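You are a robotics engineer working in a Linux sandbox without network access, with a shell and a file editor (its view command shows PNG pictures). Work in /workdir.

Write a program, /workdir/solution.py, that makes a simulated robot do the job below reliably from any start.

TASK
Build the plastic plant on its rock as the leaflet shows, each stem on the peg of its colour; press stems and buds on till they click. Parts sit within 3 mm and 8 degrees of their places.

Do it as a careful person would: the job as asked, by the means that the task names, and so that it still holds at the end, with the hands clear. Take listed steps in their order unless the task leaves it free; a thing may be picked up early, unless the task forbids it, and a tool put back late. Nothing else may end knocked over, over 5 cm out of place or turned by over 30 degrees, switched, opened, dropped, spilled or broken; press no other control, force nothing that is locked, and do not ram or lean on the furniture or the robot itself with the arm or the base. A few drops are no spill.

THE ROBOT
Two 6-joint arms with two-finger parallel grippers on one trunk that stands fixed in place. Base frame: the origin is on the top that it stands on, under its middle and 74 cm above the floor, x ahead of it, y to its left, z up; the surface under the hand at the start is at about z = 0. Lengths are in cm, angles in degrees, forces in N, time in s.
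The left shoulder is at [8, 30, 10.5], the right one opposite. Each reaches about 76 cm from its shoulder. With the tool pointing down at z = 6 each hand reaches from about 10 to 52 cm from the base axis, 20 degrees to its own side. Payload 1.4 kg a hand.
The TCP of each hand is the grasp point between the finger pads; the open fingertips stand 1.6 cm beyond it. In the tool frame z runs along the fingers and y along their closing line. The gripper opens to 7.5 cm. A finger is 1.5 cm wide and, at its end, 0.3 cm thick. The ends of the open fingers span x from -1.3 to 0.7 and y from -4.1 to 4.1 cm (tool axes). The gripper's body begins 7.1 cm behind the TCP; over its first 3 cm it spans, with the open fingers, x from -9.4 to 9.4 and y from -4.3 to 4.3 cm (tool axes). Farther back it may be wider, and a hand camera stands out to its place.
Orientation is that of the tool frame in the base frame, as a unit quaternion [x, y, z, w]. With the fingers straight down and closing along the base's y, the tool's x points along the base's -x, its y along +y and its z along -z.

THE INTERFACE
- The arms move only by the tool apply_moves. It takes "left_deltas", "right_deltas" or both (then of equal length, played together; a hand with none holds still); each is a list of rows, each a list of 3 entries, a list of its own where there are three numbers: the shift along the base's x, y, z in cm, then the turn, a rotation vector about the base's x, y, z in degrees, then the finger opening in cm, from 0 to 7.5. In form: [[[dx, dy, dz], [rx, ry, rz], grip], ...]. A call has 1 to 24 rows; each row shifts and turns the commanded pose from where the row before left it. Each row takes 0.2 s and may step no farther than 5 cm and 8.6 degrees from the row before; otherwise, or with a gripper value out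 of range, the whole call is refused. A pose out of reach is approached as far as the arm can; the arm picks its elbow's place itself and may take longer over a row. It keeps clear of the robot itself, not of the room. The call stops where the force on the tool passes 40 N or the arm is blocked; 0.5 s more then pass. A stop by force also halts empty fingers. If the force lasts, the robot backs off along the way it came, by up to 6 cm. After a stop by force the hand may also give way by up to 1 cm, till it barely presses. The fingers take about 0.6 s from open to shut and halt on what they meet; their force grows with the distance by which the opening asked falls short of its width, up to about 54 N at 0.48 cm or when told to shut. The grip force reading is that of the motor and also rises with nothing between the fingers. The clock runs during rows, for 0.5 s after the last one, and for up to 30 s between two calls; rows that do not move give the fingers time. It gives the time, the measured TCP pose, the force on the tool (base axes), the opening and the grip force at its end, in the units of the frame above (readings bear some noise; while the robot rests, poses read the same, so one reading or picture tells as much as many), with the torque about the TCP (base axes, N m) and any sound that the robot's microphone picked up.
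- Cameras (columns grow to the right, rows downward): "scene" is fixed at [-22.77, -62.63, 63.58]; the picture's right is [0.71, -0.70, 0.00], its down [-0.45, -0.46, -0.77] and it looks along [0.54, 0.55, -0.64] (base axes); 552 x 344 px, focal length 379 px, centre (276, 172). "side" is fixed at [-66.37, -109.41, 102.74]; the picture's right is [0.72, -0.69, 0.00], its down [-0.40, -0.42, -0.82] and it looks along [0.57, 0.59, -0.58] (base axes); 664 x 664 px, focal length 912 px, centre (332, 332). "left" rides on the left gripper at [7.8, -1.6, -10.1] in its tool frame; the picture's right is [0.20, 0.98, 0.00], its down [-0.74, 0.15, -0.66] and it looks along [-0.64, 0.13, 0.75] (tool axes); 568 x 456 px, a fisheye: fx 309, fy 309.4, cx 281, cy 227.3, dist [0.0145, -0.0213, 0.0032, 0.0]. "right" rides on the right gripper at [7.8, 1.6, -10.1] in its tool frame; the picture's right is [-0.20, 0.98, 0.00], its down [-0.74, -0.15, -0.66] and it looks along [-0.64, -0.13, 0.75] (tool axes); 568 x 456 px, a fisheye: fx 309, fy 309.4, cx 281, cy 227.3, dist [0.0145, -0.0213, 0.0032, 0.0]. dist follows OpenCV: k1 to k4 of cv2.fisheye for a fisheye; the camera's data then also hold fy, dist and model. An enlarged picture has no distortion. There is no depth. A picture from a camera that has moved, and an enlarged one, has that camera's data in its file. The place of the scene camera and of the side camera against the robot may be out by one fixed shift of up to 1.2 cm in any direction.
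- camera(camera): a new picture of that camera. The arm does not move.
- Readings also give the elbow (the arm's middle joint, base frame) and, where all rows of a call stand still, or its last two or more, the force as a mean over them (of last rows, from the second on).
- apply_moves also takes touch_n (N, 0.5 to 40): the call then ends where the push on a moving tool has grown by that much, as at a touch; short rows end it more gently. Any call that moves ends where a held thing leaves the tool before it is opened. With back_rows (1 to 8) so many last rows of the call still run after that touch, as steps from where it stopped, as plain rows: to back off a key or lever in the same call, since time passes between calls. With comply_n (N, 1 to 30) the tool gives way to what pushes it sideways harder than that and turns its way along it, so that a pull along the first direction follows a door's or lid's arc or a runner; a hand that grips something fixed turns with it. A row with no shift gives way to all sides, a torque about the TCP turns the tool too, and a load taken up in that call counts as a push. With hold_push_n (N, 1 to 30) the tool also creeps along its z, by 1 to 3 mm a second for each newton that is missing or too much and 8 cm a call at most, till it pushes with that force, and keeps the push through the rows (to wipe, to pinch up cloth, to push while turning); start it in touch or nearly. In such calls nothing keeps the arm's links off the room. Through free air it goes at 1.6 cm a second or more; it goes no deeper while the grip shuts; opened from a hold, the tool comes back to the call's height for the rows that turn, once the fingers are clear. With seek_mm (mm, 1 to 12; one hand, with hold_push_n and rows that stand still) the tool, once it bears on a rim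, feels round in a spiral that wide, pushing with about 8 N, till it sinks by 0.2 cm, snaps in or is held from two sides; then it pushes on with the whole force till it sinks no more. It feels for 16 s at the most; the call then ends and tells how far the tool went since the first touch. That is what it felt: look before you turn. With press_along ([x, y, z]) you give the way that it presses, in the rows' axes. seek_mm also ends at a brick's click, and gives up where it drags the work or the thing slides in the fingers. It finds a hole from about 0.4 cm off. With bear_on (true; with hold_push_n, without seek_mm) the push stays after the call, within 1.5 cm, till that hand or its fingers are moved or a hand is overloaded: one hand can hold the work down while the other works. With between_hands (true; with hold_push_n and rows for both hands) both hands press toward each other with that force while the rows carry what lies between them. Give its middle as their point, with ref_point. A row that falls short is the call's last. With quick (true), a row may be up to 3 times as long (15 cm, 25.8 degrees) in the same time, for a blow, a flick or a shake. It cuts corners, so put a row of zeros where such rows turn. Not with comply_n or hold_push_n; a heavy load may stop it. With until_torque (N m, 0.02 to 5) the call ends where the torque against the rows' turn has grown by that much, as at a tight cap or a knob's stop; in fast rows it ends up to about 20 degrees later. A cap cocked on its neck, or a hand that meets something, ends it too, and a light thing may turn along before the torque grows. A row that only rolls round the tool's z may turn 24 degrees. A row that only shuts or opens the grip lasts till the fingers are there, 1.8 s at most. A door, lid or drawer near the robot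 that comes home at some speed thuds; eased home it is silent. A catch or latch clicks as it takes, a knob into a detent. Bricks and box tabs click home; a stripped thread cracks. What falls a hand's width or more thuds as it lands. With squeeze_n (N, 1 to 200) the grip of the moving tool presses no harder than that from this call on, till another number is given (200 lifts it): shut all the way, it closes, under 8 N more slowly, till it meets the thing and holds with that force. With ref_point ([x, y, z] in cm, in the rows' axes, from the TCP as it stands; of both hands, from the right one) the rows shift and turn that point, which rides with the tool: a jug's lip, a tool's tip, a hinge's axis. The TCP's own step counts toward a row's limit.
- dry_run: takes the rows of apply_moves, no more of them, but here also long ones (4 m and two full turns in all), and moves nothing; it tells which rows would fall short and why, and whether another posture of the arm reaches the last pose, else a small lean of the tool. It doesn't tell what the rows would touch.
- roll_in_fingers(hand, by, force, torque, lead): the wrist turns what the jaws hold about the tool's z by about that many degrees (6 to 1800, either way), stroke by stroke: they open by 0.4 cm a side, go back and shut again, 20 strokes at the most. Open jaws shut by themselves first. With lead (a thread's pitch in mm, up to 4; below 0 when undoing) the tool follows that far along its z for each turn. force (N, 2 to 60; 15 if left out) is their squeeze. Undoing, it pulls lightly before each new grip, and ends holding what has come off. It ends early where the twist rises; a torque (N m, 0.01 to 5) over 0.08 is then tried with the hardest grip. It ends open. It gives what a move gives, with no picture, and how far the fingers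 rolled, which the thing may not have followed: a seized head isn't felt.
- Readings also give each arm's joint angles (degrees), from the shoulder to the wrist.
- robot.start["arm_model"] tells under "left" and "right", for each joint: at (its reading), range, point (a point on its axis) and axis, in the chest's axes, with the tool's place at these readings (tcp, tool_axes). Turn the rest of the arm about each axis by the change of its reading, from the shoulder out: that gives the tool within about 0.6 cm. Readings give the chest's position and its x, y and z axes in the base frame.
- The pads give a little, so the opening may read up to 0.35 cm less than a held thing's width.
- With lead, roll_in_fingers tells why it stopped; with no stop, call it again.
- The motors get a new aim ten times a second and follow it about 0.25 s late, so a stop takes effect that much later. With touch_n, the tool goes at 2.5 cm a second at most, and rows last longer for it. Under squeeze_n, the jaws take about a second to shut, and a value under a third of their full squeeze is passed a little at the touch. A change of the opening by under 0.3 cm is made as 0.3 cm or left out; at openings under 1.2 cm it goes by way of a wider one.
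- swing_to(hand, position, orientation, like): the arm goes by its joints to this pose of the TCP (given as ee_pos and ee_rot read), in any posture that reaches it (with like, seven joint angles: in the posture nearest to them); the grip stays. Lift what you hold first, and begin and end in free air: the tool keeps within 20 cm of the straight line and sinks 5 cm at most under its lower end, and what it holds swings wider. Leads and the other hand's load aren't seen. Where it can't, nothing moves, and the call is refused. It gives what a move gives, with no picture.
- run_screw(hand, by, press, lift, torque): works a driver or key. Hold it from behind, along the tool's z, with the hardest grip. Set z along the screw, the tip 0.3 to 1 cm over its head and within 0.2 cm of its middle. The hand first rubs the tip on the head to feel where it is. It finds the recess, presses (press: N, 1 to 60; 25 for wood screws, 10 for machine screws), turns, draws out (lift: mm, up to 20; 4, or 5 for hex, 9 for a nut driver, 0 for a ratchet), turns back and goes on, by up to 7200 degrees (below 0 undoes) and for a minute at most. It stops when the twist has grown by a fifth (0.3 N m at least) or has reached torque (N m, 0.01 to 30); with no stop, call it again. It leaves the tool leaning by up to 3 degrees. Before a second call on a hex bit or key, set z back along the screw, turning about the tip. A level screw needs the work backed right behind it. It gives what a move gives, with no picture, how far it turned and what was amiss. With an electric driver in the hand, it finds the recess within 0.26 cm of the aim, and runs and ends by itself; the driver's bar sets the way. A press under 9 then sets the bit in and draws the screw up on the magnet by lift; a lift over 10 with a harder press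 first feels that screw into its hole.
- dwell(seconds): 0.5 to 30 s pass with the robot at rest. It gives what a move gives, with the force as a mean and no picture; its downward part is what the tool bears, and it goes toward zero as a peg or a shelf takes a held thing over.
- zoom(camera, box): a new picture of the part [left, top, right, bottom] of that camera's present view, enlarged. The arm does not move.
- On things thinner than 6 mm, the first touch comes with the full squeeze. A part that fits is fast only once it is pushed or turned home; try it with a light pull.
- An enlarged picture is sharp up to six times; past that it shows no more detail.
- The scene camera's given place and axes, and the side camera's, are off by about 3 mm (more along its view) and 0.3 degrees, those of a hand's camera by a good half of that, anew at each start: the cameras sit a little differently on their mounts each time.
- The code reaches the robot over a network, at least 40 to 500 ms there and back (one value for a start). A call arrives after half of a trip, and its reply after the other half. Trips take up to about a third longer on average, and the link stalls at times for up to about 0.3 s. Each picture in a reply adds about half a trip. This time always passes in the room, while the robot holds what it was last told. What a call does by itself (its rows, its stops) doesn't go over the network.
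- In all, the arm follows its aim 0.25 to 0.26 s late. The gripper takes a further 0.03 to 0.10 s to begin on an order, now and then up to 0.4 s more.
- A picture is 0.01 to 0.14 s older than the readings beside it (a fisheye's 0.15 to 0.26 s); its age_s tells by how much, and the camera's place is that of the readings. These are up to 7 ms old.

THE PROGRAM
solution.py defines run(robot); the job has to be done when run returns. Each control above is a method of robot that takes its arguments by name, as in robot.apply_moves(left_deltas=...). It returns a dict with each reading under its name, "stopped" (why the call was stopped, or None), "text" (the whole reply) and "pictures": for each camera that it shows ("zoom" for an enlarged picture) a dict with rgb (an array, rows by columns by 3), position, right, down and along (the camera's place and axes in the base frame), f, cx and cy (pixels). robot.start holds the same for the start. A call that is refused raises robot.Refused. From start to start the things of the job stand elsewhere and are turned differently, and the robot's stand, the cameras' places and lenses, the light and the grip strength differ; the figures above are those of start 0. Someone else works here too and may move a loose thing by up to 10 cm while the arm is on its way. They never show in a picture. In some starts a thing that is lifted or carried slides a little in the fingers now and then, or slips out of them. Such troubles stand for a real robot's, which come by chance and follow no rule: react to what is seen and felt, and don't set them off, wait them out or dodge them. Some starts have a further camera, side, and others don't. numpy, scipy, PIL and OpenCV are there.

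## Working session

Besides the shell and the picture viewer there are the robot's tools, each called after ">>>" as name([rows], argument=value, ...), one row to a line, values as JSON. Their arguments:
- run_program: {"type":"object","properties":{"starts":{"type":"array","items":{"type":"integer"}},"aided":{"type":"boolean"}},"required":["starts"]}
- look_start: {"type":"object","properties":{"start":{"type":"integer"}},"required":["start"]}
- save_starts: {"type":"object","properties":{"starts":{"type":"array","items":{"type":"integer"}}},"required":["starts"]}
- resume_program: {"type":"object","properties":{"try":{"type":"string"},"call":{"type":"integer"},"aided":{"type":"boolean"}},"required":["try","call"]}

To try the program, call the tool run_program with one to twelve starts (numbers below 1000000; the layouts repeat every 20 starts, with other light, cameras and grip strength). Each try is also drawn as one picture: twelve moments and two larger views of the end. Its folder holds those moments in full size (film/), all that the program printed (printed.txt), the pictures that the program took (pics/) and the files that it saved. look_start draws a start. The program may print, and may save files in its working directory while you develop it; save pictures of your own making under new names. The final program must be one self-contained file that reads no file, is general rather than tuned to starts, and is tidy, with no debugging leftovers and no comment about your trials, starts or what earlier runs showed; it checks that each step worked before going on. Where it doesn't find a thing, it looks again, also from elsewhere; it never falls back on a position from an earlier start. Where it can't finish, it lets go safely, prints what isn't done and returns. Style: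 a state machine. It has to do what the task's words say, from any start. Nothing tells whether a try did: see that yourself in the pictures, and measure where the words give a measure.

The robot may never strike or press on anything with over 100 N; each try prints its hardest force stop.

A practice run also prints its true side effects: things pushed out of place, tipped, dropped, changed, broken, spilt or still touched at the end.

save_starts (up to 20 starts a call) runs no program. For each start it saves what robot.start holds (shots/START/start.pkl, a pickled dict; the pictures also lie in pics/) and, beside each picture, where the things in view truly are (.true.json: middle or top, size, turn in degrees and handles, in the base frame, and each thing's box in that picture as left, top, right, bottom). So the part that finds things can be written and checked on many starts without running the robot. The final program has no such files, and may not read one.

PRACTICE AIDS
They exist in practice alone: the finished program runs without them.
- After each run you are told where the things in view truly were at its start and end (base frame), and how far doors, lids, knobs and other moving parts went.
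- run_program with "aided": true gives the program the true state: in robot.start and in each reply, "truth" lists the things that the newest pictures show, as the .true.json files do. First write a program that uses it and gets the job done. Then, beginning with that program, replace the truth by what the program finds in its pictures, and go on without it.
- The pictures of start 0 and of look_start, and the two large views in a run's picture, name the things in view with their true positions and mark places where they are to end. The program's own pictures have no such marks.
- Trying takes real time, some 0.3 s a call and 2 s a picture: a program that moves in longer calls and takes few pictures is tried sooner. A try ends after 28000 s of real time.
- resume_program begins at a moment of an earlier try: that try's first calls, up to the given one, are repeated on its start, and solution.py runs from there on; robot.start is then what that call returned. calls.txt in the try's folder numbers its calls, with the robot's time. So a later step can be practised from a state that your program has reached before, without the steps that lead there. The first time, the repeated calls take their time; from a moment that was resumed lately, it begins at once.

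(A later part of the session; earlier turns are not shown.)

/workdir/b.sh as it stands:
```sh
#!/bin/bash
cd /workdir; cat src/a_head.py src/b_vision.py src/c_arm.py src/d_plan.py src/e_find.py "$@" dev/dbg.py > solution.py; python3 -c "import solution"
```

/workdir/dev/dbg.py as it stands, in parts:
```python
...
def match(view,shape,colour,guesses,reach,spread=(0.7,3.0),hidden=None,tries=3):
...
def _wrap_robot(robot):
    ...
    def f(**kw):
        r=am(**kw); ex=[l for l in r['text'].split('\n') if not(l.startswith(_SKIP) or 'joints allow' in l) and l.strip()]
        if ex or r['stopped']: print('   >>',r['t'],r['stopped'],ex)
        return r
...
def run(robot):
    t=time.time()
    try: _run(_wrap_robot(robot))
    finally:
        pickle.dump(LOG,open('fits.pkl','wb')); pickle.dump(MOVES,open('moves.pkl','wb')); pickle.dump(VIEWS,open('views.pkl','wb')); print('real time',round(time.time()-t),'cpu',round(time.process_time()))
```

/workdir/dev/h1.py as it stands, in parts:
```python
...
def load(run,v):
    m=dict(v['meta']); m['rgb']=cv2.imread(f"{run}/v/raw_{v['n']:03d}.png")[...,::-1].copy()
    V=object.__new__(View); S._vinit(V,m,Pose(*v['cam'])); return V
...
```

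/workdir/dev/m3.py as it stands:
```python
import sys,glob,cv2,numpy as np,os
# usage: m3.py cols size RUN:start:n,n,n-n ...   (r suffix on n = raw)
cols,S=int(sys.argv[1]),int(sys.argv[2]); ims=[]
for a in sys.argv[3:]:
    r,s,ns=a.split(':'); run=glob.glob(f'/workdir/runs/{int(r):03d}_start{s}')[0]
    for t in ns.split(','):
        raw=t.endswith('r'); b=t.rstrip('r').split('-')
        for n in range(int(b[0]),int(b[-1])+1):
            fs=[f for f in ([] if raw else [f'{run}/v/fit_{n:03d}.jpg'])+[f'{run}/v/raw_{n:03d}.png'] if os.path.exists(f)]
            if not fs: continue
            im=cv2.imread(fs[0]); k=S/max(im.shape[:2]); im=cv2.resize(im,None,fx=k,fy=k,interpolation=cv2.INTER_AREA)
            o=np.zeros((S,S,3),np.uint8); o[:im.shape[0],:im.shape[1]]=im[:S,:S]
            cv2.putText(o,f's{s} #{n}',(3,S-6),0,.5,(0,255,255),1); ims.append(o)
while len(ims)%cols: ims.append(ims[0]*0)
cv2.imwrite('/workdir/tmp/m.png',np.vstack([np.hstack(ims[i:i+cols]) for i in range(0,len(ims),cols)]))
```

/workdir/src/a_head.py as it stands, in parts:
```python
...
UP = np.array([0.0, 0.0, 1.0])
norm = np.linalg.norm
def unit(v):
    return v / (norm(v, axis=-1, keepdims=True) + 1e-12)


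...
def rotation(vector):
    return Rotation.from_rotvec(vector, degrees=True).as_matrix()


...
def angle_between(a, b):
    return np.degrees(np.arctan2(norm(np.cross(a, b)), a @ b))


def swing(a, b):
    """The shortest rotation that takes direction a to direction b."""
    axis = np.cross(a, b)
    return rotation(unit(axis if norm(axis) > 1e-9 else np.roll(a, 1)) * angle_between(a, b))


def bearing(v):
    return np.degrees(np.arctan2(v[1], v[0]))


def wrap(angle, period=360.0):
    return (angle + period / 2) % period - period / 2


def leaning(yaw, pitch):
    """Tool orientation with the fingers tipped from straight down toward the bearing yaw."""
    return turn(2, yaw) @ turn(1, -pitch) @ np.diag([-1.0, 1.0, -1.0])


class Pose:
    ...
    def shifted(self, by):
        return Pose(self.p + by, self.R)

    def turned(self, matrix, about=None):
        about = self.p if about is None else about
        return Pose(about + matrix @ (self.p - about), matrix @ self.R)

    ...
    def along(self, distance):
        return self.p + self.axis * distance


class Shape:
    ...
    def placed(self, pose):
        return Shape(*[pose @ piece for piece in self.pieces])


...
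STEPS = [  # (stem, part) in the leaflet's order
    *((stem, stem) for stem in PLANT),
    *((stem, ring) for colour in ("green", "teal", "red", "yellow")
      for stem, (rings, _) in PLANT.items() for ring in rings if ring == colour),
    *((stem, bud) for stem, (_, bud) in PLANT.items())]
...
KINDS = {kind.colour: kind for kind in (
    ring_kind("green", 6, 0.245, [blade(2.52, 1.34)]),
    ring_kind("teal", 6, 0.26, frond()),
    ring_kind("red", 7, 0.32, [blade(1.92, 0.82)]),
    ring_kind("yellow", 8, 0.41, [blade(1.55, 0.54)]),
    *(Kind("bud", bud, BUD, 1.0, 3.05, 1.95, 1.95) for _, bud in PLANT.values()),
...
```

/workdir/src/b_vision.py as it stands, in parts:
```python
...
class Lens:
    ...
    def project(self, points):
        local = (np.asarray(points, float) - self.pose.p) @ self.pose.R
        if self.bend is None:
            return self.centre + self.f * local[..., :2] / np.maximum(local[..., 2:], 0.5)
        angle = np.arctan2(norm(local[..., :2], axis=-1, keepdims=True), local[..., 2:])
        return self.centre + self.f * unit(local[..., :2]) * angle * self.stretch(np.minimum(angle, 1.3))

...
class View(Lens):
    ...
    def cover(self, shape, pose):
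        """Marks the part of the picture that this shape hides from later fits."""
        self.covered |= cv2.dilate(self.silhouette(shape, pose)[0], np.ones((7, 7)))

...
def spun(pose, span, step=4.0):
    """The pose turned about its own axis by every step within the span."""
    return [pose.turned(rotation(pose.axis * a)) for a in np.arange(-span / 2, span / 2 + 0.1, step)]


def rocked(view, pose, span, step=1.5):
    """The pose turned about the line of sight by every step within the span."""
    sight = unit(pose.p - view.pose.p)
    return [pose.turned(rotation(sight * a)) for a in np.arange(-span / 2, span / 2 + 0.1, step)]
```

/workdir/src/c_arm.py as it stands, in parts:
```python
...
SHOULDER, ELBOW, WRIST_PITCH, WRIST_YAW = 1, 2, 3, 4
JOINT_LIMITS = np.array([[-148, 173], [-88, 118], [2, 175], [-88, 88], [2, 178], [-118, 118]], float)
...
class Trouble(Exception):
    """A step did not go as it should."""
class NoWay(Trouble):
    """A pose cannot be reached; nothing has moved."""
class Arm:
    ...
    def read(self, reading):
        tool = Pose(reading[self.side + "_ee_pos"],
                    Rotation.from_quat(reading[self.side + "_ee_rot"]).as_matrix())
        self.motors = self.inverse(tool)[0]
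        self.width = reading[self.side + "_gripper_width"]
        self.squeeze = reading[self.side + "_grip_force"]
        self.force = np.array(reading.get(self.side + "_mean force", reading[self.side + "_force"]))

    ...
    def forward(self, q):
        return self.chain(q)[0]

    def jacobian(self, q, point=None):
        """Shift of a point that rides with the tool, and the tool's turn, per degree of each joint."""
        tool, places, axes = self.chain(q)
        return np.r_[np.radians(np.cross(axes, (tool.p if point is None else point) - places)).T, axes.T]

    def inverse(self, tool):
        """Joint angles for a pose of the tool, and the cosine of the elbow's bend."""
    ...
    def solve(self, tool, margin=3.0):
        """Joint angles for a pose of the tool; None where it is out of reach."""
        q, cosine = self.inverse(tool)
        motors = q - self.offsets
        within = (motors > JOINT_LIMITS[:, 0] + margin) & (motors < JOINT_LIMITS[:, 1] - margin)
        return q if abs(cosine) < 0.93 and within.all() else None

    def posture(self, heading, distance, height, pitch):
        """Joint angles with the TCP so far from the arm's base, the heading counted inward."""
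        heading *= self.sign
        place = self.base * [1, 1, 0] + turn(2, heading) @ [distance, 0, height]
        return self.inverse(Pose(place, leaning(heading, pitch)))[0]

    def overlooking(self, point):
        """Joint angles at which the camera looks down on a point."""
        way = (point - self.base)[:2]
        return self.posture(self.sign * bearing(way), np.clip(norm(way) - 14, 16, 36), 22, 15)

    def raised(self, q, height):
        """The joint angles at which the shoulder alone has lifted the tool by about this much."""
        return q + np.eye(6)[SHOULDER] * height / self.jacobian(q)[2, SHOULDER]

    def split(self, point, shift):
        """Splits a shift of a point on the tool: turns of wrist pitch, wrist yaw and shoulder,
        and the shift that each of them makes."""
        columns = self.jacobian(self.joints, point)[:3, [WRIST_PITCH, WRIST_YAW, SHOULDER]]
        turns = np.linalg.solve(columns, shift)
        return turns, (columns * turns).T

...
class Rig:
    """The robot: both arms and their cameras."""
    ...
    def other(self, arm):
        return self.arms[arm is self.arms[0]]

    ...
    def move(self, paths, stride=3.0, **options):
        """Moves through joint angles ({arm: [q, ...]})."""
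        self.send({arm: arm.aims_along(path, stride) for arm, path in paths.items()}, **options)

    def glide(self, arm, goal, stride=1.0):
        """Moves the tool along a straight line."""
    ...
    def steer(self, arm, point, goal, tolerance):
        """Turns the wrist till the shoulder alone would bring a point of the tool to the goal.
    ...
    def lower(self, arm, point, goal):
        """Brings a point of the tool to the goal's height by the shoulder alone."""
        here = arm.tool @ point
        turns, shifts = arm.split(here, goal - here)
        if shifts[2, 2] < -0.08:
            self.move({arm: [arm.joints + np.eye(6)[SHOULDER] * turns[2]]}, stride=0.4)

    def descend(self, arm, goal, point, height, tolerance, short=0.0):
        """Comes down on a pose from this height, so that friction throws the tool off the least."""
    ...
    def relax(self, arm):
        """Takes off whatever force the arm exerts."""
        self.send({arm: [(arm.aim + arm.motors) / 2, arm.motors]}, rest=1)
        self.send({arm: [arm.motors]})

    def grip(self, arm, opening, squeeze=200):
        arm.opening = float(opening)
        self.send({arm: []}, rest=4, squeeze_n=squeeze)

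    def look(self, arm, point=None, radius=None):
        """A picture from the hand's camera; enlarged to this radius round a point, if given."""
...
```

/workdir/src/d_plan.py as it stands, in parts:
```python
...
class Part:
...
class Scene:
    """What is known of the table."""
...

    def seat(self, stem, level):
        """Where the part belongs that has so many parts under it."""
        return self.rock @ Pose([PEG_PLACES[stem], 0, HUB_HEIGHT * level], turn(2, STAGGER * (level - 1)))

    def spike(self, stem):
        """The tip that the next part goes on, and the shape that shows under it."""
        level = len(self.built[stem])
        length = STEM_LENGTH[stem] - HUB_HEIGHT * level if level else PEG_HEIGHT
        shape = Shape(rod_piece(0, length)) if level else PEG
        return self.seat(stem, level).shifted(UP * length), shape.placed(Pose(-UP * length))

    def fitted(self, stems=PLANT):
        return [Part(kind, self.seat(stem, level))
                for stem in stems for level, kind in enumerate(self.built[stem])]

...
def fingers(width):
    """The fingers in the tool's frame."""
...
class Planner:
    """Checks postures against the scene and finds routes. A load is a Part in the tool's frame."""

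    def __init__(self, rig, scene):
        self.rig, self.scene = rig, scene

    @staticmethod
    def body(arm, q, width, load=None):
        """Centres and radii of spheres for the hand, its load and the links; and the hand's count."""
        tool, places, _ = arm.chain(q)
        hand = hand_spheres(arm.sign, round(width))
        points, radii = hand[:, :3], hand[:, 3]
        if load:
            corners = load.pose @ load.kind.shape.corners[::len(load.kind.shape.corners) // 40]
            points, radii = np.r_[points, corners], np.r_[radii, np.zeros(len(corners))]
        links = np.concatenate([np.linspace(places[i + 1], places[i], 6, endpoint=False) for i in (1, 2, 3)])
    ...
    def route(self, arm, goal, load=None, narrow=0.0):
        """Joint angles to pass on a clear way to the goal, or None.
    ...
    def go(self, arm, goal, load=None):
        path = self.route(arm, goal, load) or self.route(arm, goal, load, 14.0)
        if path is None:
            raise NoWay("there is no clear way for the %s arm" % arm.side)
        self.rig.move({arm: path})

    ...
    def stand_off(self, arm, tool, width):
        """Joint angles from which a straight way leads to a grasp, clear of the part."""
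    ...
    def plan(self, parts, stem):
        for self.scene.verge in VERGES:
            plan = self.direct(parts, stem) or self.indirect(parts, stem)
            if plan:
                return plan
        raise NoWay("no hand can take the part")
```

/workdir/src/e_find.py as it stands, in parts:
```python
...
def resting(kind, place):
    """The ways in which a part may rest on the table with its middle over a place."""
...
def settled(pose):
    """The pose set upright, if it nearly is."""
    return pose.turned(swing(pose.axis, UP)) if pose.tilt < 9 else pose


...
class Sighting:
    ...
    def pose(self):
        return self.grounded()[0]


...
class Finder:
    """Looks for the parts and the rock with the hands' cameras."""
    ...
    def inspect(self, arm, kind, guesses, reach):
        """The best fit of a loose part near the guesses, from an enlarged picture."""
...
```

```bash
cd /workdir && python3 - <<'EOF'
s=open('src/c_arm.py').read()
s=s.replace('''        return self.inverse(Pose(place, leaning(heading, pitch)))[0]
''','''        q = self.inverse(Pose(place, leaning(heading, pitch)))[0]
        return np.clip(q, *(JOINT_LIMITS + [3, -3]).T + self.offsets)
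''')
open('src/c_arm.py','w').write(s)
EOF
cat > src/f_job.py <<'EOF'

# --------------------------------------------------------------------------------------------
# Watching a part over its stem

@dataclass
class Fix:
    """What the cameras tell of a held part and the tip that it is to go on."""
    shift: np.ndarray  # from the part's mouth to the tip
    lean: np.ndarray   # the rotation vector that would make their axes agree


def triangulate(views, parts, tips):
    """Joins the fits in the carrier's and the watcher's pictures. Only differences within one
    picture count, so that the errors in the cameras' places drop out."""
    across = [unit(np.cross(tip.p - view.pose.p, tip.axis)) for view, tip in zip(views, tips)]
    upward = unit(np.cross(across[1], tips[1].p - views[1].pose.p))
    apart = [tip.p - part.p for part, tip in zip(parts, tips)]
    shift = np.linalg.solve(across + [upward], [across[0] @ apart[0], across[1] @ apart[1], upward @ apart[1]])
    lean = np.linalg.solve([np.cross(part.axis, n) for part, n in zip(parts, across)] + [parts[0].axis],
                           [-np.degrees(n @ part.axis) for part, n in zip(parts, across)] + [0])
    return Fix(shift, lean)


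class Tracker:
    """Follows a held part and its stem's tip in the cameras of the carrying and the watching hand."""

    def __init__(self, rig, scene, arm, load, stem):
        self.rig, self.arm, self.eye, self.load, self.stem = rig, arm, rig.other(arm), load, stem
        self.tip, self.spike = scene.spike(stem)  # as the watcher sees it
        self.own_tip = self.tip                   # as the carrier does
        self.parallax = np.zeros(3)               # from the carrier's sight of a thing to the watcher's
        self.doubt = 1.8                          # of these, in cm

    def find_tip(self):
        view = self.rig.look(self.eye, self.tip.p - UP, 5.0)
        found = match(view, self.spike, self.stem, rocked(view, self.tip, 3), 2.5, (0.7, 1.5))
        if found.quality < 0.7:
            raise Trouble("the %s stem's place is not in sight" % self.stem)
        self.parallax = found.pose.p - self.tip.p
        self.tip = found.pose

    def fit_load(self, arm, reach):
        """A picture from one hand's camera with the held part covered, and the part's pose in it."""
        kind = self.load.kind
        guess = (self.arm.tool @ self.load.pose).shifted(self.parallax * (arm is self.eye))
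        view = self.rig.look(arm, guess.p - UP * 0.5, max(kind.radius + 0.4, 2.6) + max(0, self.doubt - 0.8))
        jaws = fingers(self.arm.width).placed(self.load.pose.inverse())
        guesses = spun(guess, 8) if kind.period else rocked(view, guess, 6)
        found = match(view, kind.shape, kind.colour, guesses, reach, (0.2 + reach / 3, 1.5), jaws)
        if found.quality < 0.45:
            raise Trouble("the %s hand's camera does not see the part" % arm.side)
        view.cover(kind.shape, found.pose)
        view.cover(jaws, found.pose)
        return view, found.pose

    def fit_tip(self, view, guess):
        found = match(view, self.spike, self.stem, rocked(view, guess, 3), self.doubt, (0.5, 1.5))
        if found.quality < 0.55:
            raise Trouble("the %s stem's tip is not in sight" % self.stem)
        return found.pose

    def fix(self):
        own_view, own = self.fit_load(self.arm, 0.5)
        self.load.pose = self.arm.tool.inverse() @ own
        side_view, side = self.fit_load(self.eye, self.doubt)
        self.parallax = side.p - own.p
        self.tip = self.fit_tip(side_view, self.tip)
        self.own_tip = self.fit_tip(own_view, Pose(self.tip.p - self.parallax))
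        self.doubt = 0.6
        return triangulate([own_view, side_view], [own, side], [self.own_tip, self.tip])

    def depth(self):
        """How far the part's mouth is under the tip."""
        view, side = self.fit_load(self.eye, 1.0)
        seen = view.project(np.array([side.p, self.tip.p, self.tip.p - UP]))
        down = seen[2] - seen[1]
        return (seen[0] - seen[1]) @ down / (down @ down)


# --------------------------------------------------------------------------------------------
# The job

SQUEEZE = {"ring": 20, "stem": 200, "bud": 200}
LEAN_LIMIT = {"ring": 2.5, "stem": 2.5, "bud": 4.5}
PRESS_FORCES = range(5, 33, 3)
TRIES = 7  # for each step


class State(Enum):
    SURVEY = auto()
    CHOOSE = auto()
    APPROACH = auto()
    GRASP = auto()
    SET_DOWN = auto()
    CARRY = auto()
    ALIGN = auto()
    INSERT = auto()
    PRESS = auto()
    RELEASE = auto()
    CHECK = auto()
    RECOVER = auto()
    DONE = auto()


class Job:
    """The state machine. Each state is the method of its name and returns the next state."""

    def __init__(self, robot):
        self.rig, self.scene = Rig(robot), Scene()
        self.planner = Planner(self.rig, self.scene)
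        self.finder = Finder(self.rig, self.scene, self.planner)
        self.steps, self.given_up = list(STEPS), []
        self.plan = self.load = self.tracker = None
        self.mishaps = 0

    def run(self):
        state = State.SURVEY
        while state is not State.DONE:
            try:
                state = getattr(self, state.name.lower())()
            except (Trouble, self.rig.robot.Refused) as trouble:
                print("%s: %s" % (state.name.lower(), trouble))
                self.mishaps += 1
                state = State.RECOVER if self.mishaps < TRIES + 4 else State.DONE
        for stem, colour in self.given_up + self.steps:
            print("not done: the %s %s at the %s peg" % (colour, KINDS[colour].form, stem))

    @property
    def stem(self):
        return self.steps[0][0]

    @property
    def kind(self):
        return KINDS[self.steps[0][1]]

    @property
    def arm(self):
        return self.plan.arm

    @property
    def mouth(self):
        return self.arm.tool @ self.load.pose.p

    def holding(self):
        return self.load is not None and abs(self.arm.width - self.kind.grip_width) < 0.4

    def park(self):
        for arm in sorted(self.rig.arms, key=lambda arm: self.plan is not None and arm is not self.arm):
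            self.planner.park(arm)

    def survey(self):
        self.finder.survey([KINDS[colour] for _, colour in self.steps])
        if self.scene.rock is None:
            raise Trouble("the rock is not in sight")
        self.scene.enclose()
        return State.CHOOSE

    def choose(self):
        if not self.steps:
            self.park()
            return State.DONE
        parts = [part for part in self.scene.loose if part.kind is self.kind]
        if not parts:
            raise Trouble("no %s %s is in sight" % (self.kind.colour, self.kind.form))
        self.plan = self.planner.plan(parts, self.stem)
        return State.APPROACH

    def approach(self):
        """Goes near the part and looks at it afresh."""
        arm, part, kind = self.arm, self.plan.part, self.kind
        self.planner.park(self.rig.other(arm))
        arm.opening = kind.opening
        self.planner.go(arm, self.planner.stand_off(arm, self.plan.tool, kind.opening))
        found = self.finder.inspect(arm, kind, [part.pose] + resting(kind, part.middle * [1, 1, 0]), 2.5)
        if found.quality < 0.62:
            raise Trouble("the part is not where it was")
        before, part.pose = part.pose, settled(found.pose)
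        tool = self.plan.tool.turned(swing(before.axis, part.pose.axis), before.p)
        self.plan.tool = tool.shifted(part.pose.p - before.p)
        if norm(part.pose.p - before.p) > 2.5 or angle_between(before.axis, part.pose.axis) > 15:
            self.mishaps += 1
            return State.CHOOSE
        return State.GRASP

    def grasp(self):
        arm, part, kind = self.arm, self.plan.part, self.kind
        self.rig.descend(arm, self.plan.tool, np.zeros(3), 2.2, 0.15)
        self.rig.grip(arm, 0, SQUEEZE[kind.form])
        self.load = Part(kind, arm.tool.inverse() @ part.pose)
        if not self.holding():
            raise Trouble("the fingers did not close on the part")
        self.scene.loose.remove(part)
        if kind.period and part.pose.tilt < 1:
            self.scene.vacant.append(part.pose.p)
        self.rig.glide(arm, arm.tool.shifted(UP * 3))
        self.finder.inspect_load(arm, self.load)
        return State.SET_DOWN if self.plan.spot else State.CARRY

    def set_down(self):
        arm, tool = self.arm, self.plan.spot @ self.load.pose.inverse()
        self.planner.go(arm, arm.solve(tool.shifted(UP * 3), 0.0), self.load)
        self.rig.descend(arm, tool, self.load.pose.p, 1.5, 0.3)
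        self.scene.loose.append(Part(self.kind, self.plan.spot))
        self.let_go()
        return State.CHOOSE

    def let_go(self):
        """Opens the fingers and draws them off the part."""
        arm, opening = self.arm, self.kind.opening
        self.rig.grip(arm, opening)
        self.load = None
        clear = self.planner.stand_off(arm, arm.tool, opening)
        self.rig.glide(arm, arm.tool.shifted(UP * 4) if clear is None else arm.forward(clear))

    def carry(self):
        arm, eye = self.arm, self.rig.other(self.arm)
        self.planner.park(arm, self.load)
        self.finder.inspect_load(arm, self.load)
        placing = self.planner.placing(arm, self.load, self.stem)
        if placing is None:
            raise NoWay("the part cannot go on its stem as it is held")
        hover, watch = placing
        eye.opening = 7.5
        self.planner.go(eye, watch)
        self.tracker = Tracker(self.rig, self.scene, arm, self.load, self.stem)
        self.tracker.find_tip()
        self.planner.go(arm, arm.raised(hover, 1.5), self.load)
        self.rig.move({arm: [hover]})
        return State.ALIGN

    def align(self):
        """Steers the part till lowering it by the shoulder brings its mouth on the tip."""
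        arm = self.arm
        for attempt in range(12):
            fix = self.tracker.fix()
            point, tip = self.load.pose.p, self.mouth + fix.shift
            shifts = arm.split(point @ arm.tool.R.T + arm.tool.p, fix.shift)[1]
            miss, gap = norm(shifts[0] + shifts[1]), min(-fix.shift[2], -shifts[2, 2])
            room = 0.35 + 2.5 * abs(arm.jacobian(arm.joints, tip)[2, WRIST_PITCH])
            note("align", attempt, fix.shift, fix.lean[:2].round(1), "miss %.2f gap %.2f" % (miss, gap))
            straight = norm(fix.lean) < LEAN_LIMIT[self.kind.form] + 0.15 * attempt
            if straight and miss < 0.06 + 0.005 * attempt and 0 < gap < room + 0.9:
                self.target = tip
                return State.INSERT
            if straight and miss < 0.6 and room - 0.3 < gap < room + 0.9:
                self.rig.steer(arm, point, tip, 0.04)
            else:
                goal = arm.tool.turned(rotation(fix.lean * (not straight)), self.mouth).shifted(fix.shift)
                if gap < 0.3:
                    self.rig.move({arm: [arm.raised(arm.joints, 1.0 - gap)]})
                self.rig.descend(arm, goal, point, room + 1.2, 0.1, room + 0.2)
        raise Trouble("the part does not come to rest over the tip")

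    def insert(self):
        """Lowers the part onto the tip and sees that it has gone over it."""
        arm = self.arm
        self.rig.clicked = False
        for depth in (0.5, 1.0):
            self.rig.lower(arm, self.load.pose.p, self.target - UP * depth)
            seen = self.tracker.depth()
            note("insert", depth, "%.2f" % seen, arm.force)
            if seen > 0.22:
                break
        else:
            raise Trouble("the part rests on the tip")
        if self.kind.form != "ring":
            return State.PRESS
        self.rig.lower(arm, self.load.pose.p, self.mouth - UP * (1.0 - seen))
        return State.RELEASE

    def press(self):
        """Pushes ever harder till the part clicks."""
        arm, start = self.arm, self.arm.tool
        for force in PRESS_FORCES:
            if not self.rig.clicked:
                self.rig.press(arm, start, self.load.pose.p, -UP, force)
                note("press", force, arm.tool.p - start.p, arm.force, arm.width)
        self.rig.relax(arm)
        note("pressed %.2f" % self.tracker.depth())
        if not self.rig.clicked:
            raise Trouble("the part did not click")
        return State.RELEASE

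    def release(self):
        self.scene.built[self.stem].append(self.kind)
        self.let_go()
        return State.CHECK

    def check(self):
        """Looks whether the part sits in its place."""
        arm, part = self.arm, self.scene.fitted([self.stem])[-1]
        self.planner.park(self.rig.other(arm))
        found = self.finder.inspect_seat(arm, part)
        note("check %.2f" % found.quality, found.pose.p - part.pose.p,
             "spin %.0f" % wrap(bearing(found.pose.R[:, 0]) - bearing(part.pose.R[:, 0]), part.kind.period or 1))
        self.steps.pop(0)
        self.mishaps = 0
        return State.CHOOSE

    def recover(self):
        if self.mishaps > 3:
            return State.DONE
        if self.holding():
            self.rig.glide(self.arm, self.arm.tool.shifted(UP * 3))
            self.planner.park(self.rig.other(self.arm))
            return State.CARRY
        if self.load:
            self.let_go()
        return State.SURVEY


def run(robot):
    Job(robot).run()
EOF
python3 - <<'EOF'
s=open('/workdir/src/e_find.py').read()
s=s.replace('''    @staticmethod
    def sighting(arm, kind, pose):''','''    def inspect_load(self, arm, load):
        """Measures how the part sits in the fingers."""
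        kind, guess = load.kind, arm.tool @ load.pose
        for reach, span in ((0.8, 8), (2.0, 40)):
            view = self.look(arm, guess.along(min(kind.height / 2, 1.5)), max(kind.radius, 2.2) + reach)
            guesses = spun(guess, span) if kind.period else rocked(view, guess, span)
            found = match(view, kind.shape, kind.colour, guesses, reach, (0.4 * reach, span / 4))
            note("load %.2f" % found.quality, found.pose.p - guess.p, arm.width)
            if found.quality > 0.6:
                load.pose = arm.tool.inverse() @ found.pose
                return
        raise Trouble("the part is not seen in the fingers")

    def inspect_seat(self, arm, part):
        """The best fit of a part near its place on the plant."""
        self.planner.go(arm, arm.overlooking(part.pose.p))
        kind = part.kind
        view = self.look(arm, part.pose.along(1.0), max(kind.radius, 2.0) + 1.5)
        guesses = spun(part.pose, kind.period) if kind.period else rocked(view, part.pose, 6)
        return match(view, kind.shape, kind.colour, guesses, 1.3)

    @staticmethod
    def sighting(arm, kind, pose):''')
open('/workdir/src/e_find.py','w').write(s)
s=open('/workdir/src/d_plan.py').read()
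s=s.replace('''    def seat(self, stem, level):''','''    def enclose(self):
        """Widens the bounds of the work to hold the rock and all loose parts."""
        places = np.array([self.rock @ [x, 0, 0] for x in (-9, 9)] + [part.middle for part in self.loose])
        back, right, left = self.bounds or (0, np.inf, -np.inf)
        self.bounds = (max(back, places[:, 0].max() + 3.5), min(right, places[:, 1].min()),
                       max(left, places[:, 1].max()))

    def seat(self, stem, level):''')
s=s.replace('''        path = self.route(arm, goal, load) or self.route(arm, goal, load, 14.0)
''','''        path = None if goal is None else self.route(arm, goal, load) or self.route(arm, goal, load, 14.0)
''')
open('/workdir/src/d_plan.py','w').write(s)
s=open('/workdir/dev/dbg.py').read()
s=s.replace("_SKIP=(",'''_T=[0]; _NF=open(os.devnull,'w')
def note(*a): print(f'[{_T[0]:.0f} #{_n[0]}]',*a,file=_NF,flush=True)
def _trace(name):
    f=getattr(Job,name)
    def g(self):
        note(name.upper(),*(self.steps[0] if self.steps and name in('approach',) else ()),*((self.arm.side,self.plan.part.pose.p,'pitch %.0f'%np.degrees(np.arcsin(-(swing(self.plan.part.pose.axis,UP)@self.plan.tool.R)[2,0])),'spot' if self.plan.spot else '') if name=='approach' else ()))
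        return f(self)
    setattr(Job,name,g)
if 'Job' in globals():
    for _s_ in State:
        if _s_.name!='DONE': _trace(_s_.name.lower())
_print=print
def print(*a,**k):
    _print(*a,**k)
    if 'file' not in k: _print(f'[{_T[0]:.0f} #{_n[0]}] !!',*a,file=_NF,flush=True)
_SKIP=(''')
s=s.replace("r=am(**kw); ex=","r=am(**kw); _T[0]=r['t']; ex=").replace("if ex or r['stopped']: print('   >>',r['t'],r['stopped'],ex)","if ex or r['stopped']: note('   >>',r['stopped'],ex)")
s=s.replace("    t=time.time()\n","    global _NF\n    t=time.time(); _NF=open('log.txt','w')\n")
open('/workdir/dev/dbg.py','w').write(s)
EOF
./b.sh src/f_job.py && echo ok
```

```text
ok
```

>>> run_program(starts=[2,6])

```text
start 2: the program ran to its end; ended at 639 s after 303 calls; force stops 0; side effects: stem tall is still touched; picture: runs/023_start2/film.png
truly, at the start (base frame, cm): cast rock base middle [33.0, 2.0, 1.4], turned -90.0 degrees; broad green leaf ring middle [45.0, 18.8, 1.3], turned 90.0 degrees; feathery teal leaf ring middle [45.0, 26.7, 1.3], turned 113.0 degrees; feathery teal leaf ring middle [36.0, 26.7, 1.3], turned 136.0 degrees; red leaf ring middle [33.7, -22.7, 1.3], turned 159.0 degrees; small yellow leaf ring middle [33.8, -30.7, 1.3], turned -178.0 degrees; broad green leaf ring middle [36.0, 34.6, 1.3], turned 101.0 degrees; broad green leaf ring middle [36.0, 18.8, 1.3], turned 124.0 degrees; feathery teal leaf ring middle [27.0, 34.6, 1.3], turned 147.0 degrees; feathery teal leaf ring middle [27.0, 26.7, 1.3], turned 170.0 degrees; red leaf ring middle [15.5, -33.1, 0.9], turned -100.0 degrees; small yellow leaf ring middle [33.8, -14.7, 1.3], turned -144.0 degrees; broad green leaf ring middle [27.0, 18.8, 1.3], turned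 112.0 degrees; red leaf ring middle [26.6, -14.6, 1.3], turned 135.0 degrees; small yellow leaf ring middle [26.7, -22.7, 1.3], turned 158.0 degrees; black plant stem middle [46.0, -30.7, 6.3], turned -90.0 degrees
truly, at the end (base frame, cm): cast rock base middle [33.0, 2.0, 1.4], turned -90.0 degrees; broad green leaf ring middle [45.0, 18.8, 1.3], turned 90.0 degrees; feathery teal leaf ring middle [45.0, 26.7, 1.3], turned 113.0 degrees; feathery teal leaf ring middle [36.0, 26.7, 1.3], turned 136.0 degrees; red leaf ring middle [33.7, -22.8, 1.3], turned 159.0 degrees; small yellow leaf ring middle [33.8, -30.9, 1.3], turned -179.0 degrees; broad green leaf ring middle [36.0, 34.6, 1.3], turned 101.0 degrees; broad green leaf ring middle [36.0, 18.8, 1.3], turned 124.0 degrees; feathery teal leaf ring middle [27.0, 34.6, 1.3], turned 147.0 degrees; feathery teal leaf ring middle [27.0, 26.7, 1.3], turned 170.0 degrees; red leaf ring middle [15.5, -33.1, 0.9], turned -100.0 degrees; small yellow leaf ring middle [33.9, -14.8, 1.3], turned -144.0 degrees; broad green leaf ring middle [27.0, 18.8, 1.3], turned 112.0 degrees; red leaf ring middle [26.7, -14.7, 1.3], turned 135.0 degrees; small yellow leaf ring middle [26.7, -22.8, 1.3], turned 157.0 degrees; black plant stem middle [33.0, 9.0, 7.7], turned -26.0 degrees
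insert: the part rests on the tip
insert: the part rests on the tip
insert: the part rests on the tip
align: the brown stem's tip is not in sight
align: the brown stem's tip is not in sight
align: the brown stem's tip is not in sight
insert: the part rests on the tip
not done: the brown stem at the brown peg
not done: the green ring at the white peg
not done: the green ring at the black peg
not done: the green ring at the brown peg
not done: the green ring at the brown peg
not done: the teal ring at the black peg
not done: the teal ring at the black peg
not done: the teal ring at the brown peg
not done: the teal ring at the brown peg
not done: the red ring at the white peg
not done: the red ring at the black peg
not done: the red ring at the brown peg
not done: the yellow ring at the white peg
not done: the yellow ring at the black peg
not done: the yellow ring at the brown peg
not done: the orange bud at the white peg
not done: the purple bud at the black peg
not done: the pink bud at the brown peg
real time 694 cpu 30

start 6: the program ran to its end; ended at 441 s after 224 calls; force stops 0; side effects: leaves green3 is still touched; picture: runs/023_start6/film.png
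truly, at the start (base frame, cm): cast rock base middle [33.0, 22.0, 1.4], turned -90.0 degrees; broad green leaf ring middle [45.0, 38.8, 1.3], turned 90.0 degrees; feathery teal leaf ring middle [45.0, 46.7, 1.3], turned 113.0 degrees; feathery teal leaf ring middle [36.0, 46.7, 1.3], turned 136.0 degrees; red leaf ring middle [33.7, -2.7, 1.3], turned 159.0 degrees; small yellow leaf ring middle [33.8, -10.7, 1.3], turned -178.0 degrees; broad green leaf ring middle [36.0, 54.6, 1.3], turned 101.0 degrees; broad green leaf ring middle [36.0, 38.8, 1.3], turned 124.0 degrees; feathery teal leaf ring middle [27.0, 54.6, 1.3], turned 147.0 degrees; feathery teal leaf ring middle [27.0, 46.7, 1.3], turned 170.0 degrees; red leaf ring middle [9.8, -12.0, 0.9], turned 20.0 degrees; small yellow leaf ring middle [33.8, 5.3, 1.3], turned -144.0 degrees; broad green leaf ring middle [27.0, 38.8, 1.3], turned 112.0 degrees; red leaf ring middle [26.6, 5.4, 1.3], turned 135.0 degrees; small yellow leaf ring middle [26.7, -2.7, 1.3], turned 158.0 degrees; black plant stem middle [46.0, -10.7, 6.3], turned -90.0 degrees
truly, at the end (base frame, cm): cast rock base middle [33.0, 22.0, 1.4], turned -90.0 degrees; broad green leaf ring middle [45.0, 38.8, 1.3], turned 90.0 degrees; feathery teal leaf ring middle [45.0, 46.7, 1.3], turned 113.0 degrees; feathery teal leaf ring middle [36.0, 46.7, 1.3], turned 136.0 degrees; red leaf ring middle [33.7, -2.6, 1.3], turned 159.0 degrees; small yellow leaf ring middle [33.8, -10.7, 1.3], turned -178.0 degrees; broad green leaf ring middle [36.0, 54.6, 1.3], turned 101.0 degrees; broad green leaf ring middle [32.3, 15.2, 12.0], turned 90.0 degrees; feathery teal leaf ring middle [27.0, 54.6, 1.3], turned 147.0 degrees; feathery teal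 leaf ring middle [27.0, 46.7, 1.3], turned 170.0 degrees; red leaf ring middle [9.8, -12.0, 0.9], turned 20.0 degrees; small yellow leaf ring middle [33.8, 5.3, 1.3], turned -144.0 degrees; broad green leaf ring middle [27.0, 38.8, 1.3], turned 112.0 degrees; red leaf ring middle [26.6, 5.4, 1.3], turned 135.0 degrees; small yellow leaf ring middle [26.7, -2.6, 1.3], turned 158.0 degrees; black plant stem middle [33.0, 29.0, 7.7], turned -46.0 degrees
align: the right hand's camera does not see the part
align: the right hand's camera does not see the part
align: the right hand's camera does not see the part
align: the right hand's camera does not see the part
not done: the green ring at the white peg
not done: the green ring at the black peg
not done: the green ring at the brown peg
not done: the green ring at the brown peg
not done: the teal ring at the black peg
not done: the teal ring at the black peg
not done: the teal ring at the brown peg
not done: the teal ring at the brown peg
not done: the red ring at the white peg
not done: the red ring at the black peg
not done: the red ring at the brown peg
not done: the yellow ring at the white peg
not done: the yellow ring at the black peg
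not done: the yellow ring at the brown peg
not done: the orange bud at the white peg
not done: the purple bud at the black peg
not done: the pink bud at the brown peg
real time 463 cpu 23
```

```bash
cd /workdir && cat runs/023_start2/log.txt | cut -c1-130 | head -130
```

```text
[0 #0] SURVEY
[88 #41] CHOOSE
[88 #41] APPROACH white white right [ 46.51 -22.44   0.4 ] pitch 22 
[96 #42] GRASP
[107 #43] load 0.89 [ 0.03 -0.26  0.02] 0.32
[107 #43] CARRY
[112 #44] load 0.91 [-0.03  0.    0.04] 0.32
[127 #45] ALIGN
[127 #47] align 0 [ 0.13 -0.02 -1.48] [ 2.5 -3.3] miss 0.36 gap 1.48
[133 #49] align 1 [-0.11 -0.06 -0.92] [-0.7  1.1] miss 0.06 gap 0.92
[133 #49] INSERT
[137 #50] insert 0.5 0.16 [-0.8 -0.6  1.5]
[140 #51] insert 1.0 0.95 [0.8 0.9 0.8]
[140 #51] PRESS
[142 #51] press 5 [-0.11  0.09 -0.21] [0.61 0.2  6.83] 0.32
[143 #51] press 8 [-0.13  0.08 -0.27] [ 0.75  0.71 11.99] 0.32
[145 #51]    >> None ['heard: snap']
[145 #51] press 11 [-0.14  0.04 -0.39] [ 1.29  0.9  15.7 ] 0.32
[147 #52] pressed 0.99
[147 #52] RELEASE
[153 #52] CHECK
[164 #53] check 1.00 [-0.13 -0.32  0.16] spin -0
[164 #53] CHOOSE
[164 #53] APPROACH black black right [ 46.5  -30.39   0.4 ] pitch 22 
[170 #54] GRASP
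[180 #55] load 0.96 [ 0.22 -0.18 -0.19] 0.32
[180 #55] CARRY
[185 #56] load 0.96 [ 0.11 -0.01 -0.08] 0.32
[206 #57] ALIGN
[206 #59] align 0 [ 0.2   0.02 -1.81] [ 2.1 -1. ] miss 0.41 gap 1.81
[211 #61] align 1 [-0.1  -0.05 -0.88] [ 1.3 -0.5] miss 0.06 gap 0.88
[211 #61] INSERT
[215 #62] insert 0.5 0.02 [-2.1 -4.4 -1.9]
[218 #63] insert 1.0 0.08 [-1.4 -4.1 -0.5]
[218 #63] !! insert: the part rests on the tip
[218 #63] RECOVER
[232 #63] CARRY
[240 #64] load 0.97 [-0.06  0.01  0.09] 0.32
[258 #65] ALIGN
[258 #67] align 0 [ 0.2   0.32 -1.87] [1.5 0. ] miss 0.64 gap 1.87
[264 #69] align 1 [-0.05 -0.05 -0.87] [0.4 0.5] miss 0.06 gap 0.87
[264 #69] INSERT
[267 #70] insert 0.5 -0.04 [-0.8 -1.4  0.2]
[270 #71] insert 1.0 0.18 [1.2 1.3 2.4]
[270 #71] !! insert: the part rests on the tip
[270 #71] RECOVER
[281 #71] CARRY
[289 #72] load 0.96 [-0.07  0.01  0.1 ] 0.32
[308 #73] ALIGN
[308 #75] align 0 [ 0.41  0.39 -1.85] [ 1.5 -0.1] miss 0.83 gap 1.85
[321 #77] align 1 [-0.11 -0.21 -1.12] [-0.1  0.8] miss 0.09 gap 1.10
[340 #79] align 2 [-0.05 -0.08 -0.9 ] [0.3 0.7] miss 0.04 gap 0.90
[340 #79] INSERT
[343 #80] insert 0.5 -0.32 [1.1 2.3 2.6]
[346 #81] insert 1.0 0.06 [-1.5 -0.9  1.5]
[346 #81] !! insert: the part rests on the tip
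[346 #81] RECOVER
[358 #81] CARRY
[365 #82] load 0.96 [-0.14  0.03  0.17] 0.32
[385 #83] ALIGN
[385 #85] align 0 [ 0.21  0.31 -2.09] [1.1 0.3] miss 0.66 gap 2.09
[395 #87] align 1 [-0.16  0.05 -0.96] [-0.   1.1] miss 0.18 gap 0.96
[408 #89] align 2 [-0.08 -0.05 -0.64] [-0.2  1. ] miss 0.04 gap 0.64
[408 #89] INSERT
[411 #90] insert 0.5 -0.34 [0.  0.2 0.5]
[414 #91] insert 1.0 0.48 [-2.7 -3.9 -1.7]
[414 #91] PRESS
[416 #91]    >> None ['heard: snap']
[416 #91] press 5 [-0.05  0.01 -0.54] [2.94 3.79 6.08] 0.32
[419 #92] pressed 0.99
[419 #92] RELEASE
[425 #92] CHECK
[436 #93] check 0.72 [ 0.27  0.35 -0.28] spin -0
[436 #93] CHOOSE
[436 #93] APPROACH brown brown right [ 46.5  -14.43   0.4 ] pitch 22 
[442 #94] GRASP
[452 #95] load 0.94 [-0.29 -0.11  0.32] 0.28
[452 #95] CARRY
[458 #96] load 0.94 [ 0.   -0.09 -0.01] 0.28
[475 #97] ALIGN
[475 #99] align 0 [ 0.72  0.43 -2.08] [0.1 0.9] miss 1.18 gap 2.08
[491 #101] !! align: the brown stem's tip is not in sight
[491 #101] RECOVER
[502 #101] CARRY
[510 #102] load 0.92 [ 0.14 -0.02 -0.14] 0.28
[526 #103] ALIGN
[526 #105] align 0 [ 0.36  0.3  -2.14] [-0.8  1.4] miss 0.82 gap 2.14
[534 #107] !! align: the brown stem's tip is not in sight
[534 #107] RECOVER
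[545 #107] CARRY
[552 #108] load 0.92 [ 0.14 -0.01 -0.14] 0.28
[569 #109] ALIGN
[569 #111] align 0 [ 0.61  0.36 -2.18] [-1.  2.] miss 1.08 gap 2.18
[580 #113] !! align: the brown stem's tip is not in sight
[580 #113] RECOVER
[591 #113] CARRY
[598 #114] load 0.90 [ 0.11 -0.01 -0.1 ] 0.28
[615 #115] ALIGN
[615 #117] align 0 [ 0.55  0.26 -2.27] [-1.   2.3] miss 0.96 gap 2.27
[631 #119] align 1 [-0.17 -0.13 -1.54] [-1.8  1.5] miss 0.06 gap 1.54
[631 #119] INSERT
[635 #120] insert 0.5 -0.18 [-0.6 -0.4  0.9]
[638 #121] insert 1.0 0.15 [-1.4 -2.1  0.6]
[638 #121] !! insert: the part rests on the tip
[638 #121] RECOVER
[638 #121] !! not done: the brown stem at the brown peg
[638 #121] !! not done: the green ring at the white peg
[638 #121] !! not done: the green ring at the black peg
[638 #121] !! not done: the green ring at the brown peg
[638 #121] !! not done: the green ring at the brown peg
[638 #121] !! not done: the teal ring at the black peg
[638 #121] !! not done: the teal ring at the black peg
[638 #121] !! not done: the teal ring at the brown peg
[638 #121] !! not done: the teal ring at the brown peg
[638 #121] !! not done: the red ring at the white peg
[638 #121] !! not done: the red ring at the black peg
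[638 #121] !! not done: the red ring at the brown peg
[638 #121] !! not done: the yellow ring at the white peg
[638 #121] !! not done: the yellow ring at the black peg
[638 #121] !! not done: the yellow ring at the brown peg
[638 #121] !! not done: the orange bud at the white peg
[638 #121] !! not done: the purple bud at the black peg
[638 #121] !! not done: the pink bud at the brown peg
[638 #121] !! real time 694 cpu 30
```

```bash
cd /workdir && cat runs/023_start6/log.txt | cut -c1-130 | head -110
```

```text
[0 #0] SURVEY
[61 #34] CHOOSE
[61 #34] APPROACH white white left [46.79 -2.24  0.42] pitch 22 
[71 #35] GRASP
[83 #36] load 1.00 [0.01 0.02 0.18] 0.31
[83 #36] CARRY
[92 #37] load 0.98 [ 0.05  0.02 -0.03] 0.31
[107 #38] ALIGN
[107 #40] align 0 [ 0.4  -0.07 -1.7 ] [-1.1 -3.2] miss 0.79 gap 1.70
[115 #42] align 1 [-0.09  0.01 -0.83] [0.3 0.6] miss 0.13 gap 0.83
[127 #44] align 2 [-0.16  0.08 -0.86] [0.6 0.6] miss 0.03 gap 0.86
[127 #44] INSERT
[130 #45] insert 0.5 0.55 [ 0.5  0.  -0.1]
[130 #45] PRESS
[132 #45] press 5 [-0.03 -0.01 -0.32] [ 0.31 -0.12  7.86] 0.31
[134 #45]    >> None ['heard: snap']
[134 #45] press 8 [-0.03  0.02 -0.44] [ 0.15 -0.42 12.2 ] 0.31
[136 #46] pressed 0.98
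[136 #46] RELEASE
[141 #46] CHECK
[152 #47] check 0.80 [ 0.3   0.09 -0.53] spin 0
[152 #47] CHOOSE
[152 #47] APPROACH black black left [ 46.15 -10.03   0.41] pitch 38 
[159 #48] GRASP
[169 #49] load 1.00 [ 0.37 -0.52 -0.21] 0.31
[169 #49] CARRY
[178 #50] load 0.98 [ 0.17  0.03 -0.13] 0.31
[194 #51] ALIGN
[194 #53] align 0 [ 0.95 -0.22 -2.53] [-0.   0.1] miss 1.94 gap 2.53
[202 #55] align 1 [-0.31  0.01 -1.18] [-0.4  2.5] miss 0.04 gap 1.18
[202 #55] INSERT
[206 #56] insert 0.5 0.62 [ 2.7 -0.6  0.9]
[206 #56] PRESS
[208 #56] press 5 [-0.02 -0.06 -0.22] [0.66 0.51 6.84] 0.31
[209 #56] press 8 [-0.03 -0.1  -0.27] [ 0.11  0.75 12.35] 0.31
[211 #56] press 11 [-0.11 -0.09 -0.54] [-0.14  1.31 14.96] 0.31
[212 #56]    >> None ['heard: snap']
[212 #56] press 14 [-0.26 -0.12 -0.76] [-1.32  1.43 19.58] 0.31
[214 #57] pressed 0.95
[214 #57] RELEASE
[219 #57] CHECK
[232 #58] check 0.73 [ 0.79 -0.09 -1.47] spin 0
[232 #58] CHOOSE
[232 #58] APPROACH brown brown left [46.77  5.68  0.42] pitch 22 
[238 #59] GRASP
[248 #60] load 0.94 [-0.23  0.23  0.56] 0.29
[248 #60] CARRY
[255 #61] load 0.97 [ 0.06  0.02 -0.07] 0.29
[270 #62] ALIGN
[270 #64] align 0 [ 0.84 -0.17 -2.22] [-0.3  1.7] miss 1.47 gap 2.22
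[275 #66] align 1 [-0.09  0.12 -0.61] [-0.1  2.5] miss 0.10 gap 0.61
[290 #68] align 2 [-0.15  0.14 -0.67] [-0.1  2.7] miss 0.09 gap 0.67
[293 #70] align 3 [-0.19  0.02 -0.68] [-0.2  2.7] miss 0.03 gap 0.68
[293 #70] INSERT
[296 #71] insert 0.5 0.51 [-2.   0.5 -0.5]
[296 #71] PRESS
[298 #71] press 5 [ 0.01 -0.06 -0.35] [0.19 0.04 7.54] 0.29
[300 #71] press 8 [ 0.01 -0.08 -0.38] [ 0.81 -0.15 12.1 ] 0.29
[301 #71]    >> None ['heard: snap']
[301 #71] press 11 [-0.02 -0.03 -0.49] [ 0.84 -0.08 14.84] 0.29
[303 #72] pressed 1.21
[303 #72] RELEASE
[308 #72] CHECK
[320 #73] check 0.71 [ 0.31  0.01 -0.68] spin -0
[320 #73] CHOOSE
[320 #73] APPROACH white green left [36.16 38.56  0.4 ] pitch 22 
[326 #74] GRASP
[336 #75] load 0.83 [-0.1   0.12  0.1 ] 1.15
[336 #75] CARRY
[341 #76] load 0.85 [ 0.01  0.01 -0.  ] 1.15
[355 #77] ALIGN
[355 #79] !! align: the right hand's camera does not see the part
[355 #79] RECOVER
[365 #79] CARRY
[369 #80] load 0.83 [-0.02 -0.01  0.02] 1.15
[383 #81] ALIGN
[383 #83] !! align: the right hand's camera does not see the part
[383 #83] RECOVER
[393 #83] CARRY
[398 #84] load 0.85 [-0.02 -0.01  0.02] 1.15
[412 #85] ALIGN
[412 #87] !! align: the right hand's camera does not see the part
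[412 #87] RECOVER
[422 #87] CARRY
[426 #88] load 0.84 [-0.03 -0.    0.02] 1.15
[440 #89] ALIGN
[440 #91] !! align: the right hand's camera does not see the part
[440 #91] RECOVER
[440 #91] !! not done: the green ring at the white peg
[440 #91] !! not done: the green ring at the black peg
[440 #91] !! not done: the green ring at the brown peg
[440 #91] !! not done: the green ring at the brown peg
[440 #91] !! not done: the teal ring at the black peg
[440 #91] !! not done: the teal ring at the black peg
[440 #91] !! not done: the teal ring at the brown peg
[440 #91] !! not done: the teal ring at the brown peg
[440 #91] !! not done: the red ring at the white peg
[440 #91] !! not done: the red ring at the black peg
[440 #91] !! not done: the red ring at the brown peg
[440 #91] !! not done: the yellow ring at the white peg
[440 #91] !! not done: the yellow ring at the black peg
[440 #91] !! not done: the yellow ring at the brown peg
[440 #91] !! not done: the orange bud at the white peg
[440 #91] !! not done: the purple bud at the black peg
[440 #91] !! not done: the pink bud at the brown peg
[440 #91] !! real time 463 cpu 23
```

```bash
cd /workdir && python3 dev/m3.py 4 380 23:2:60-63,98-101 23:6:78,79,58,73
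```

```text
(no output)
```

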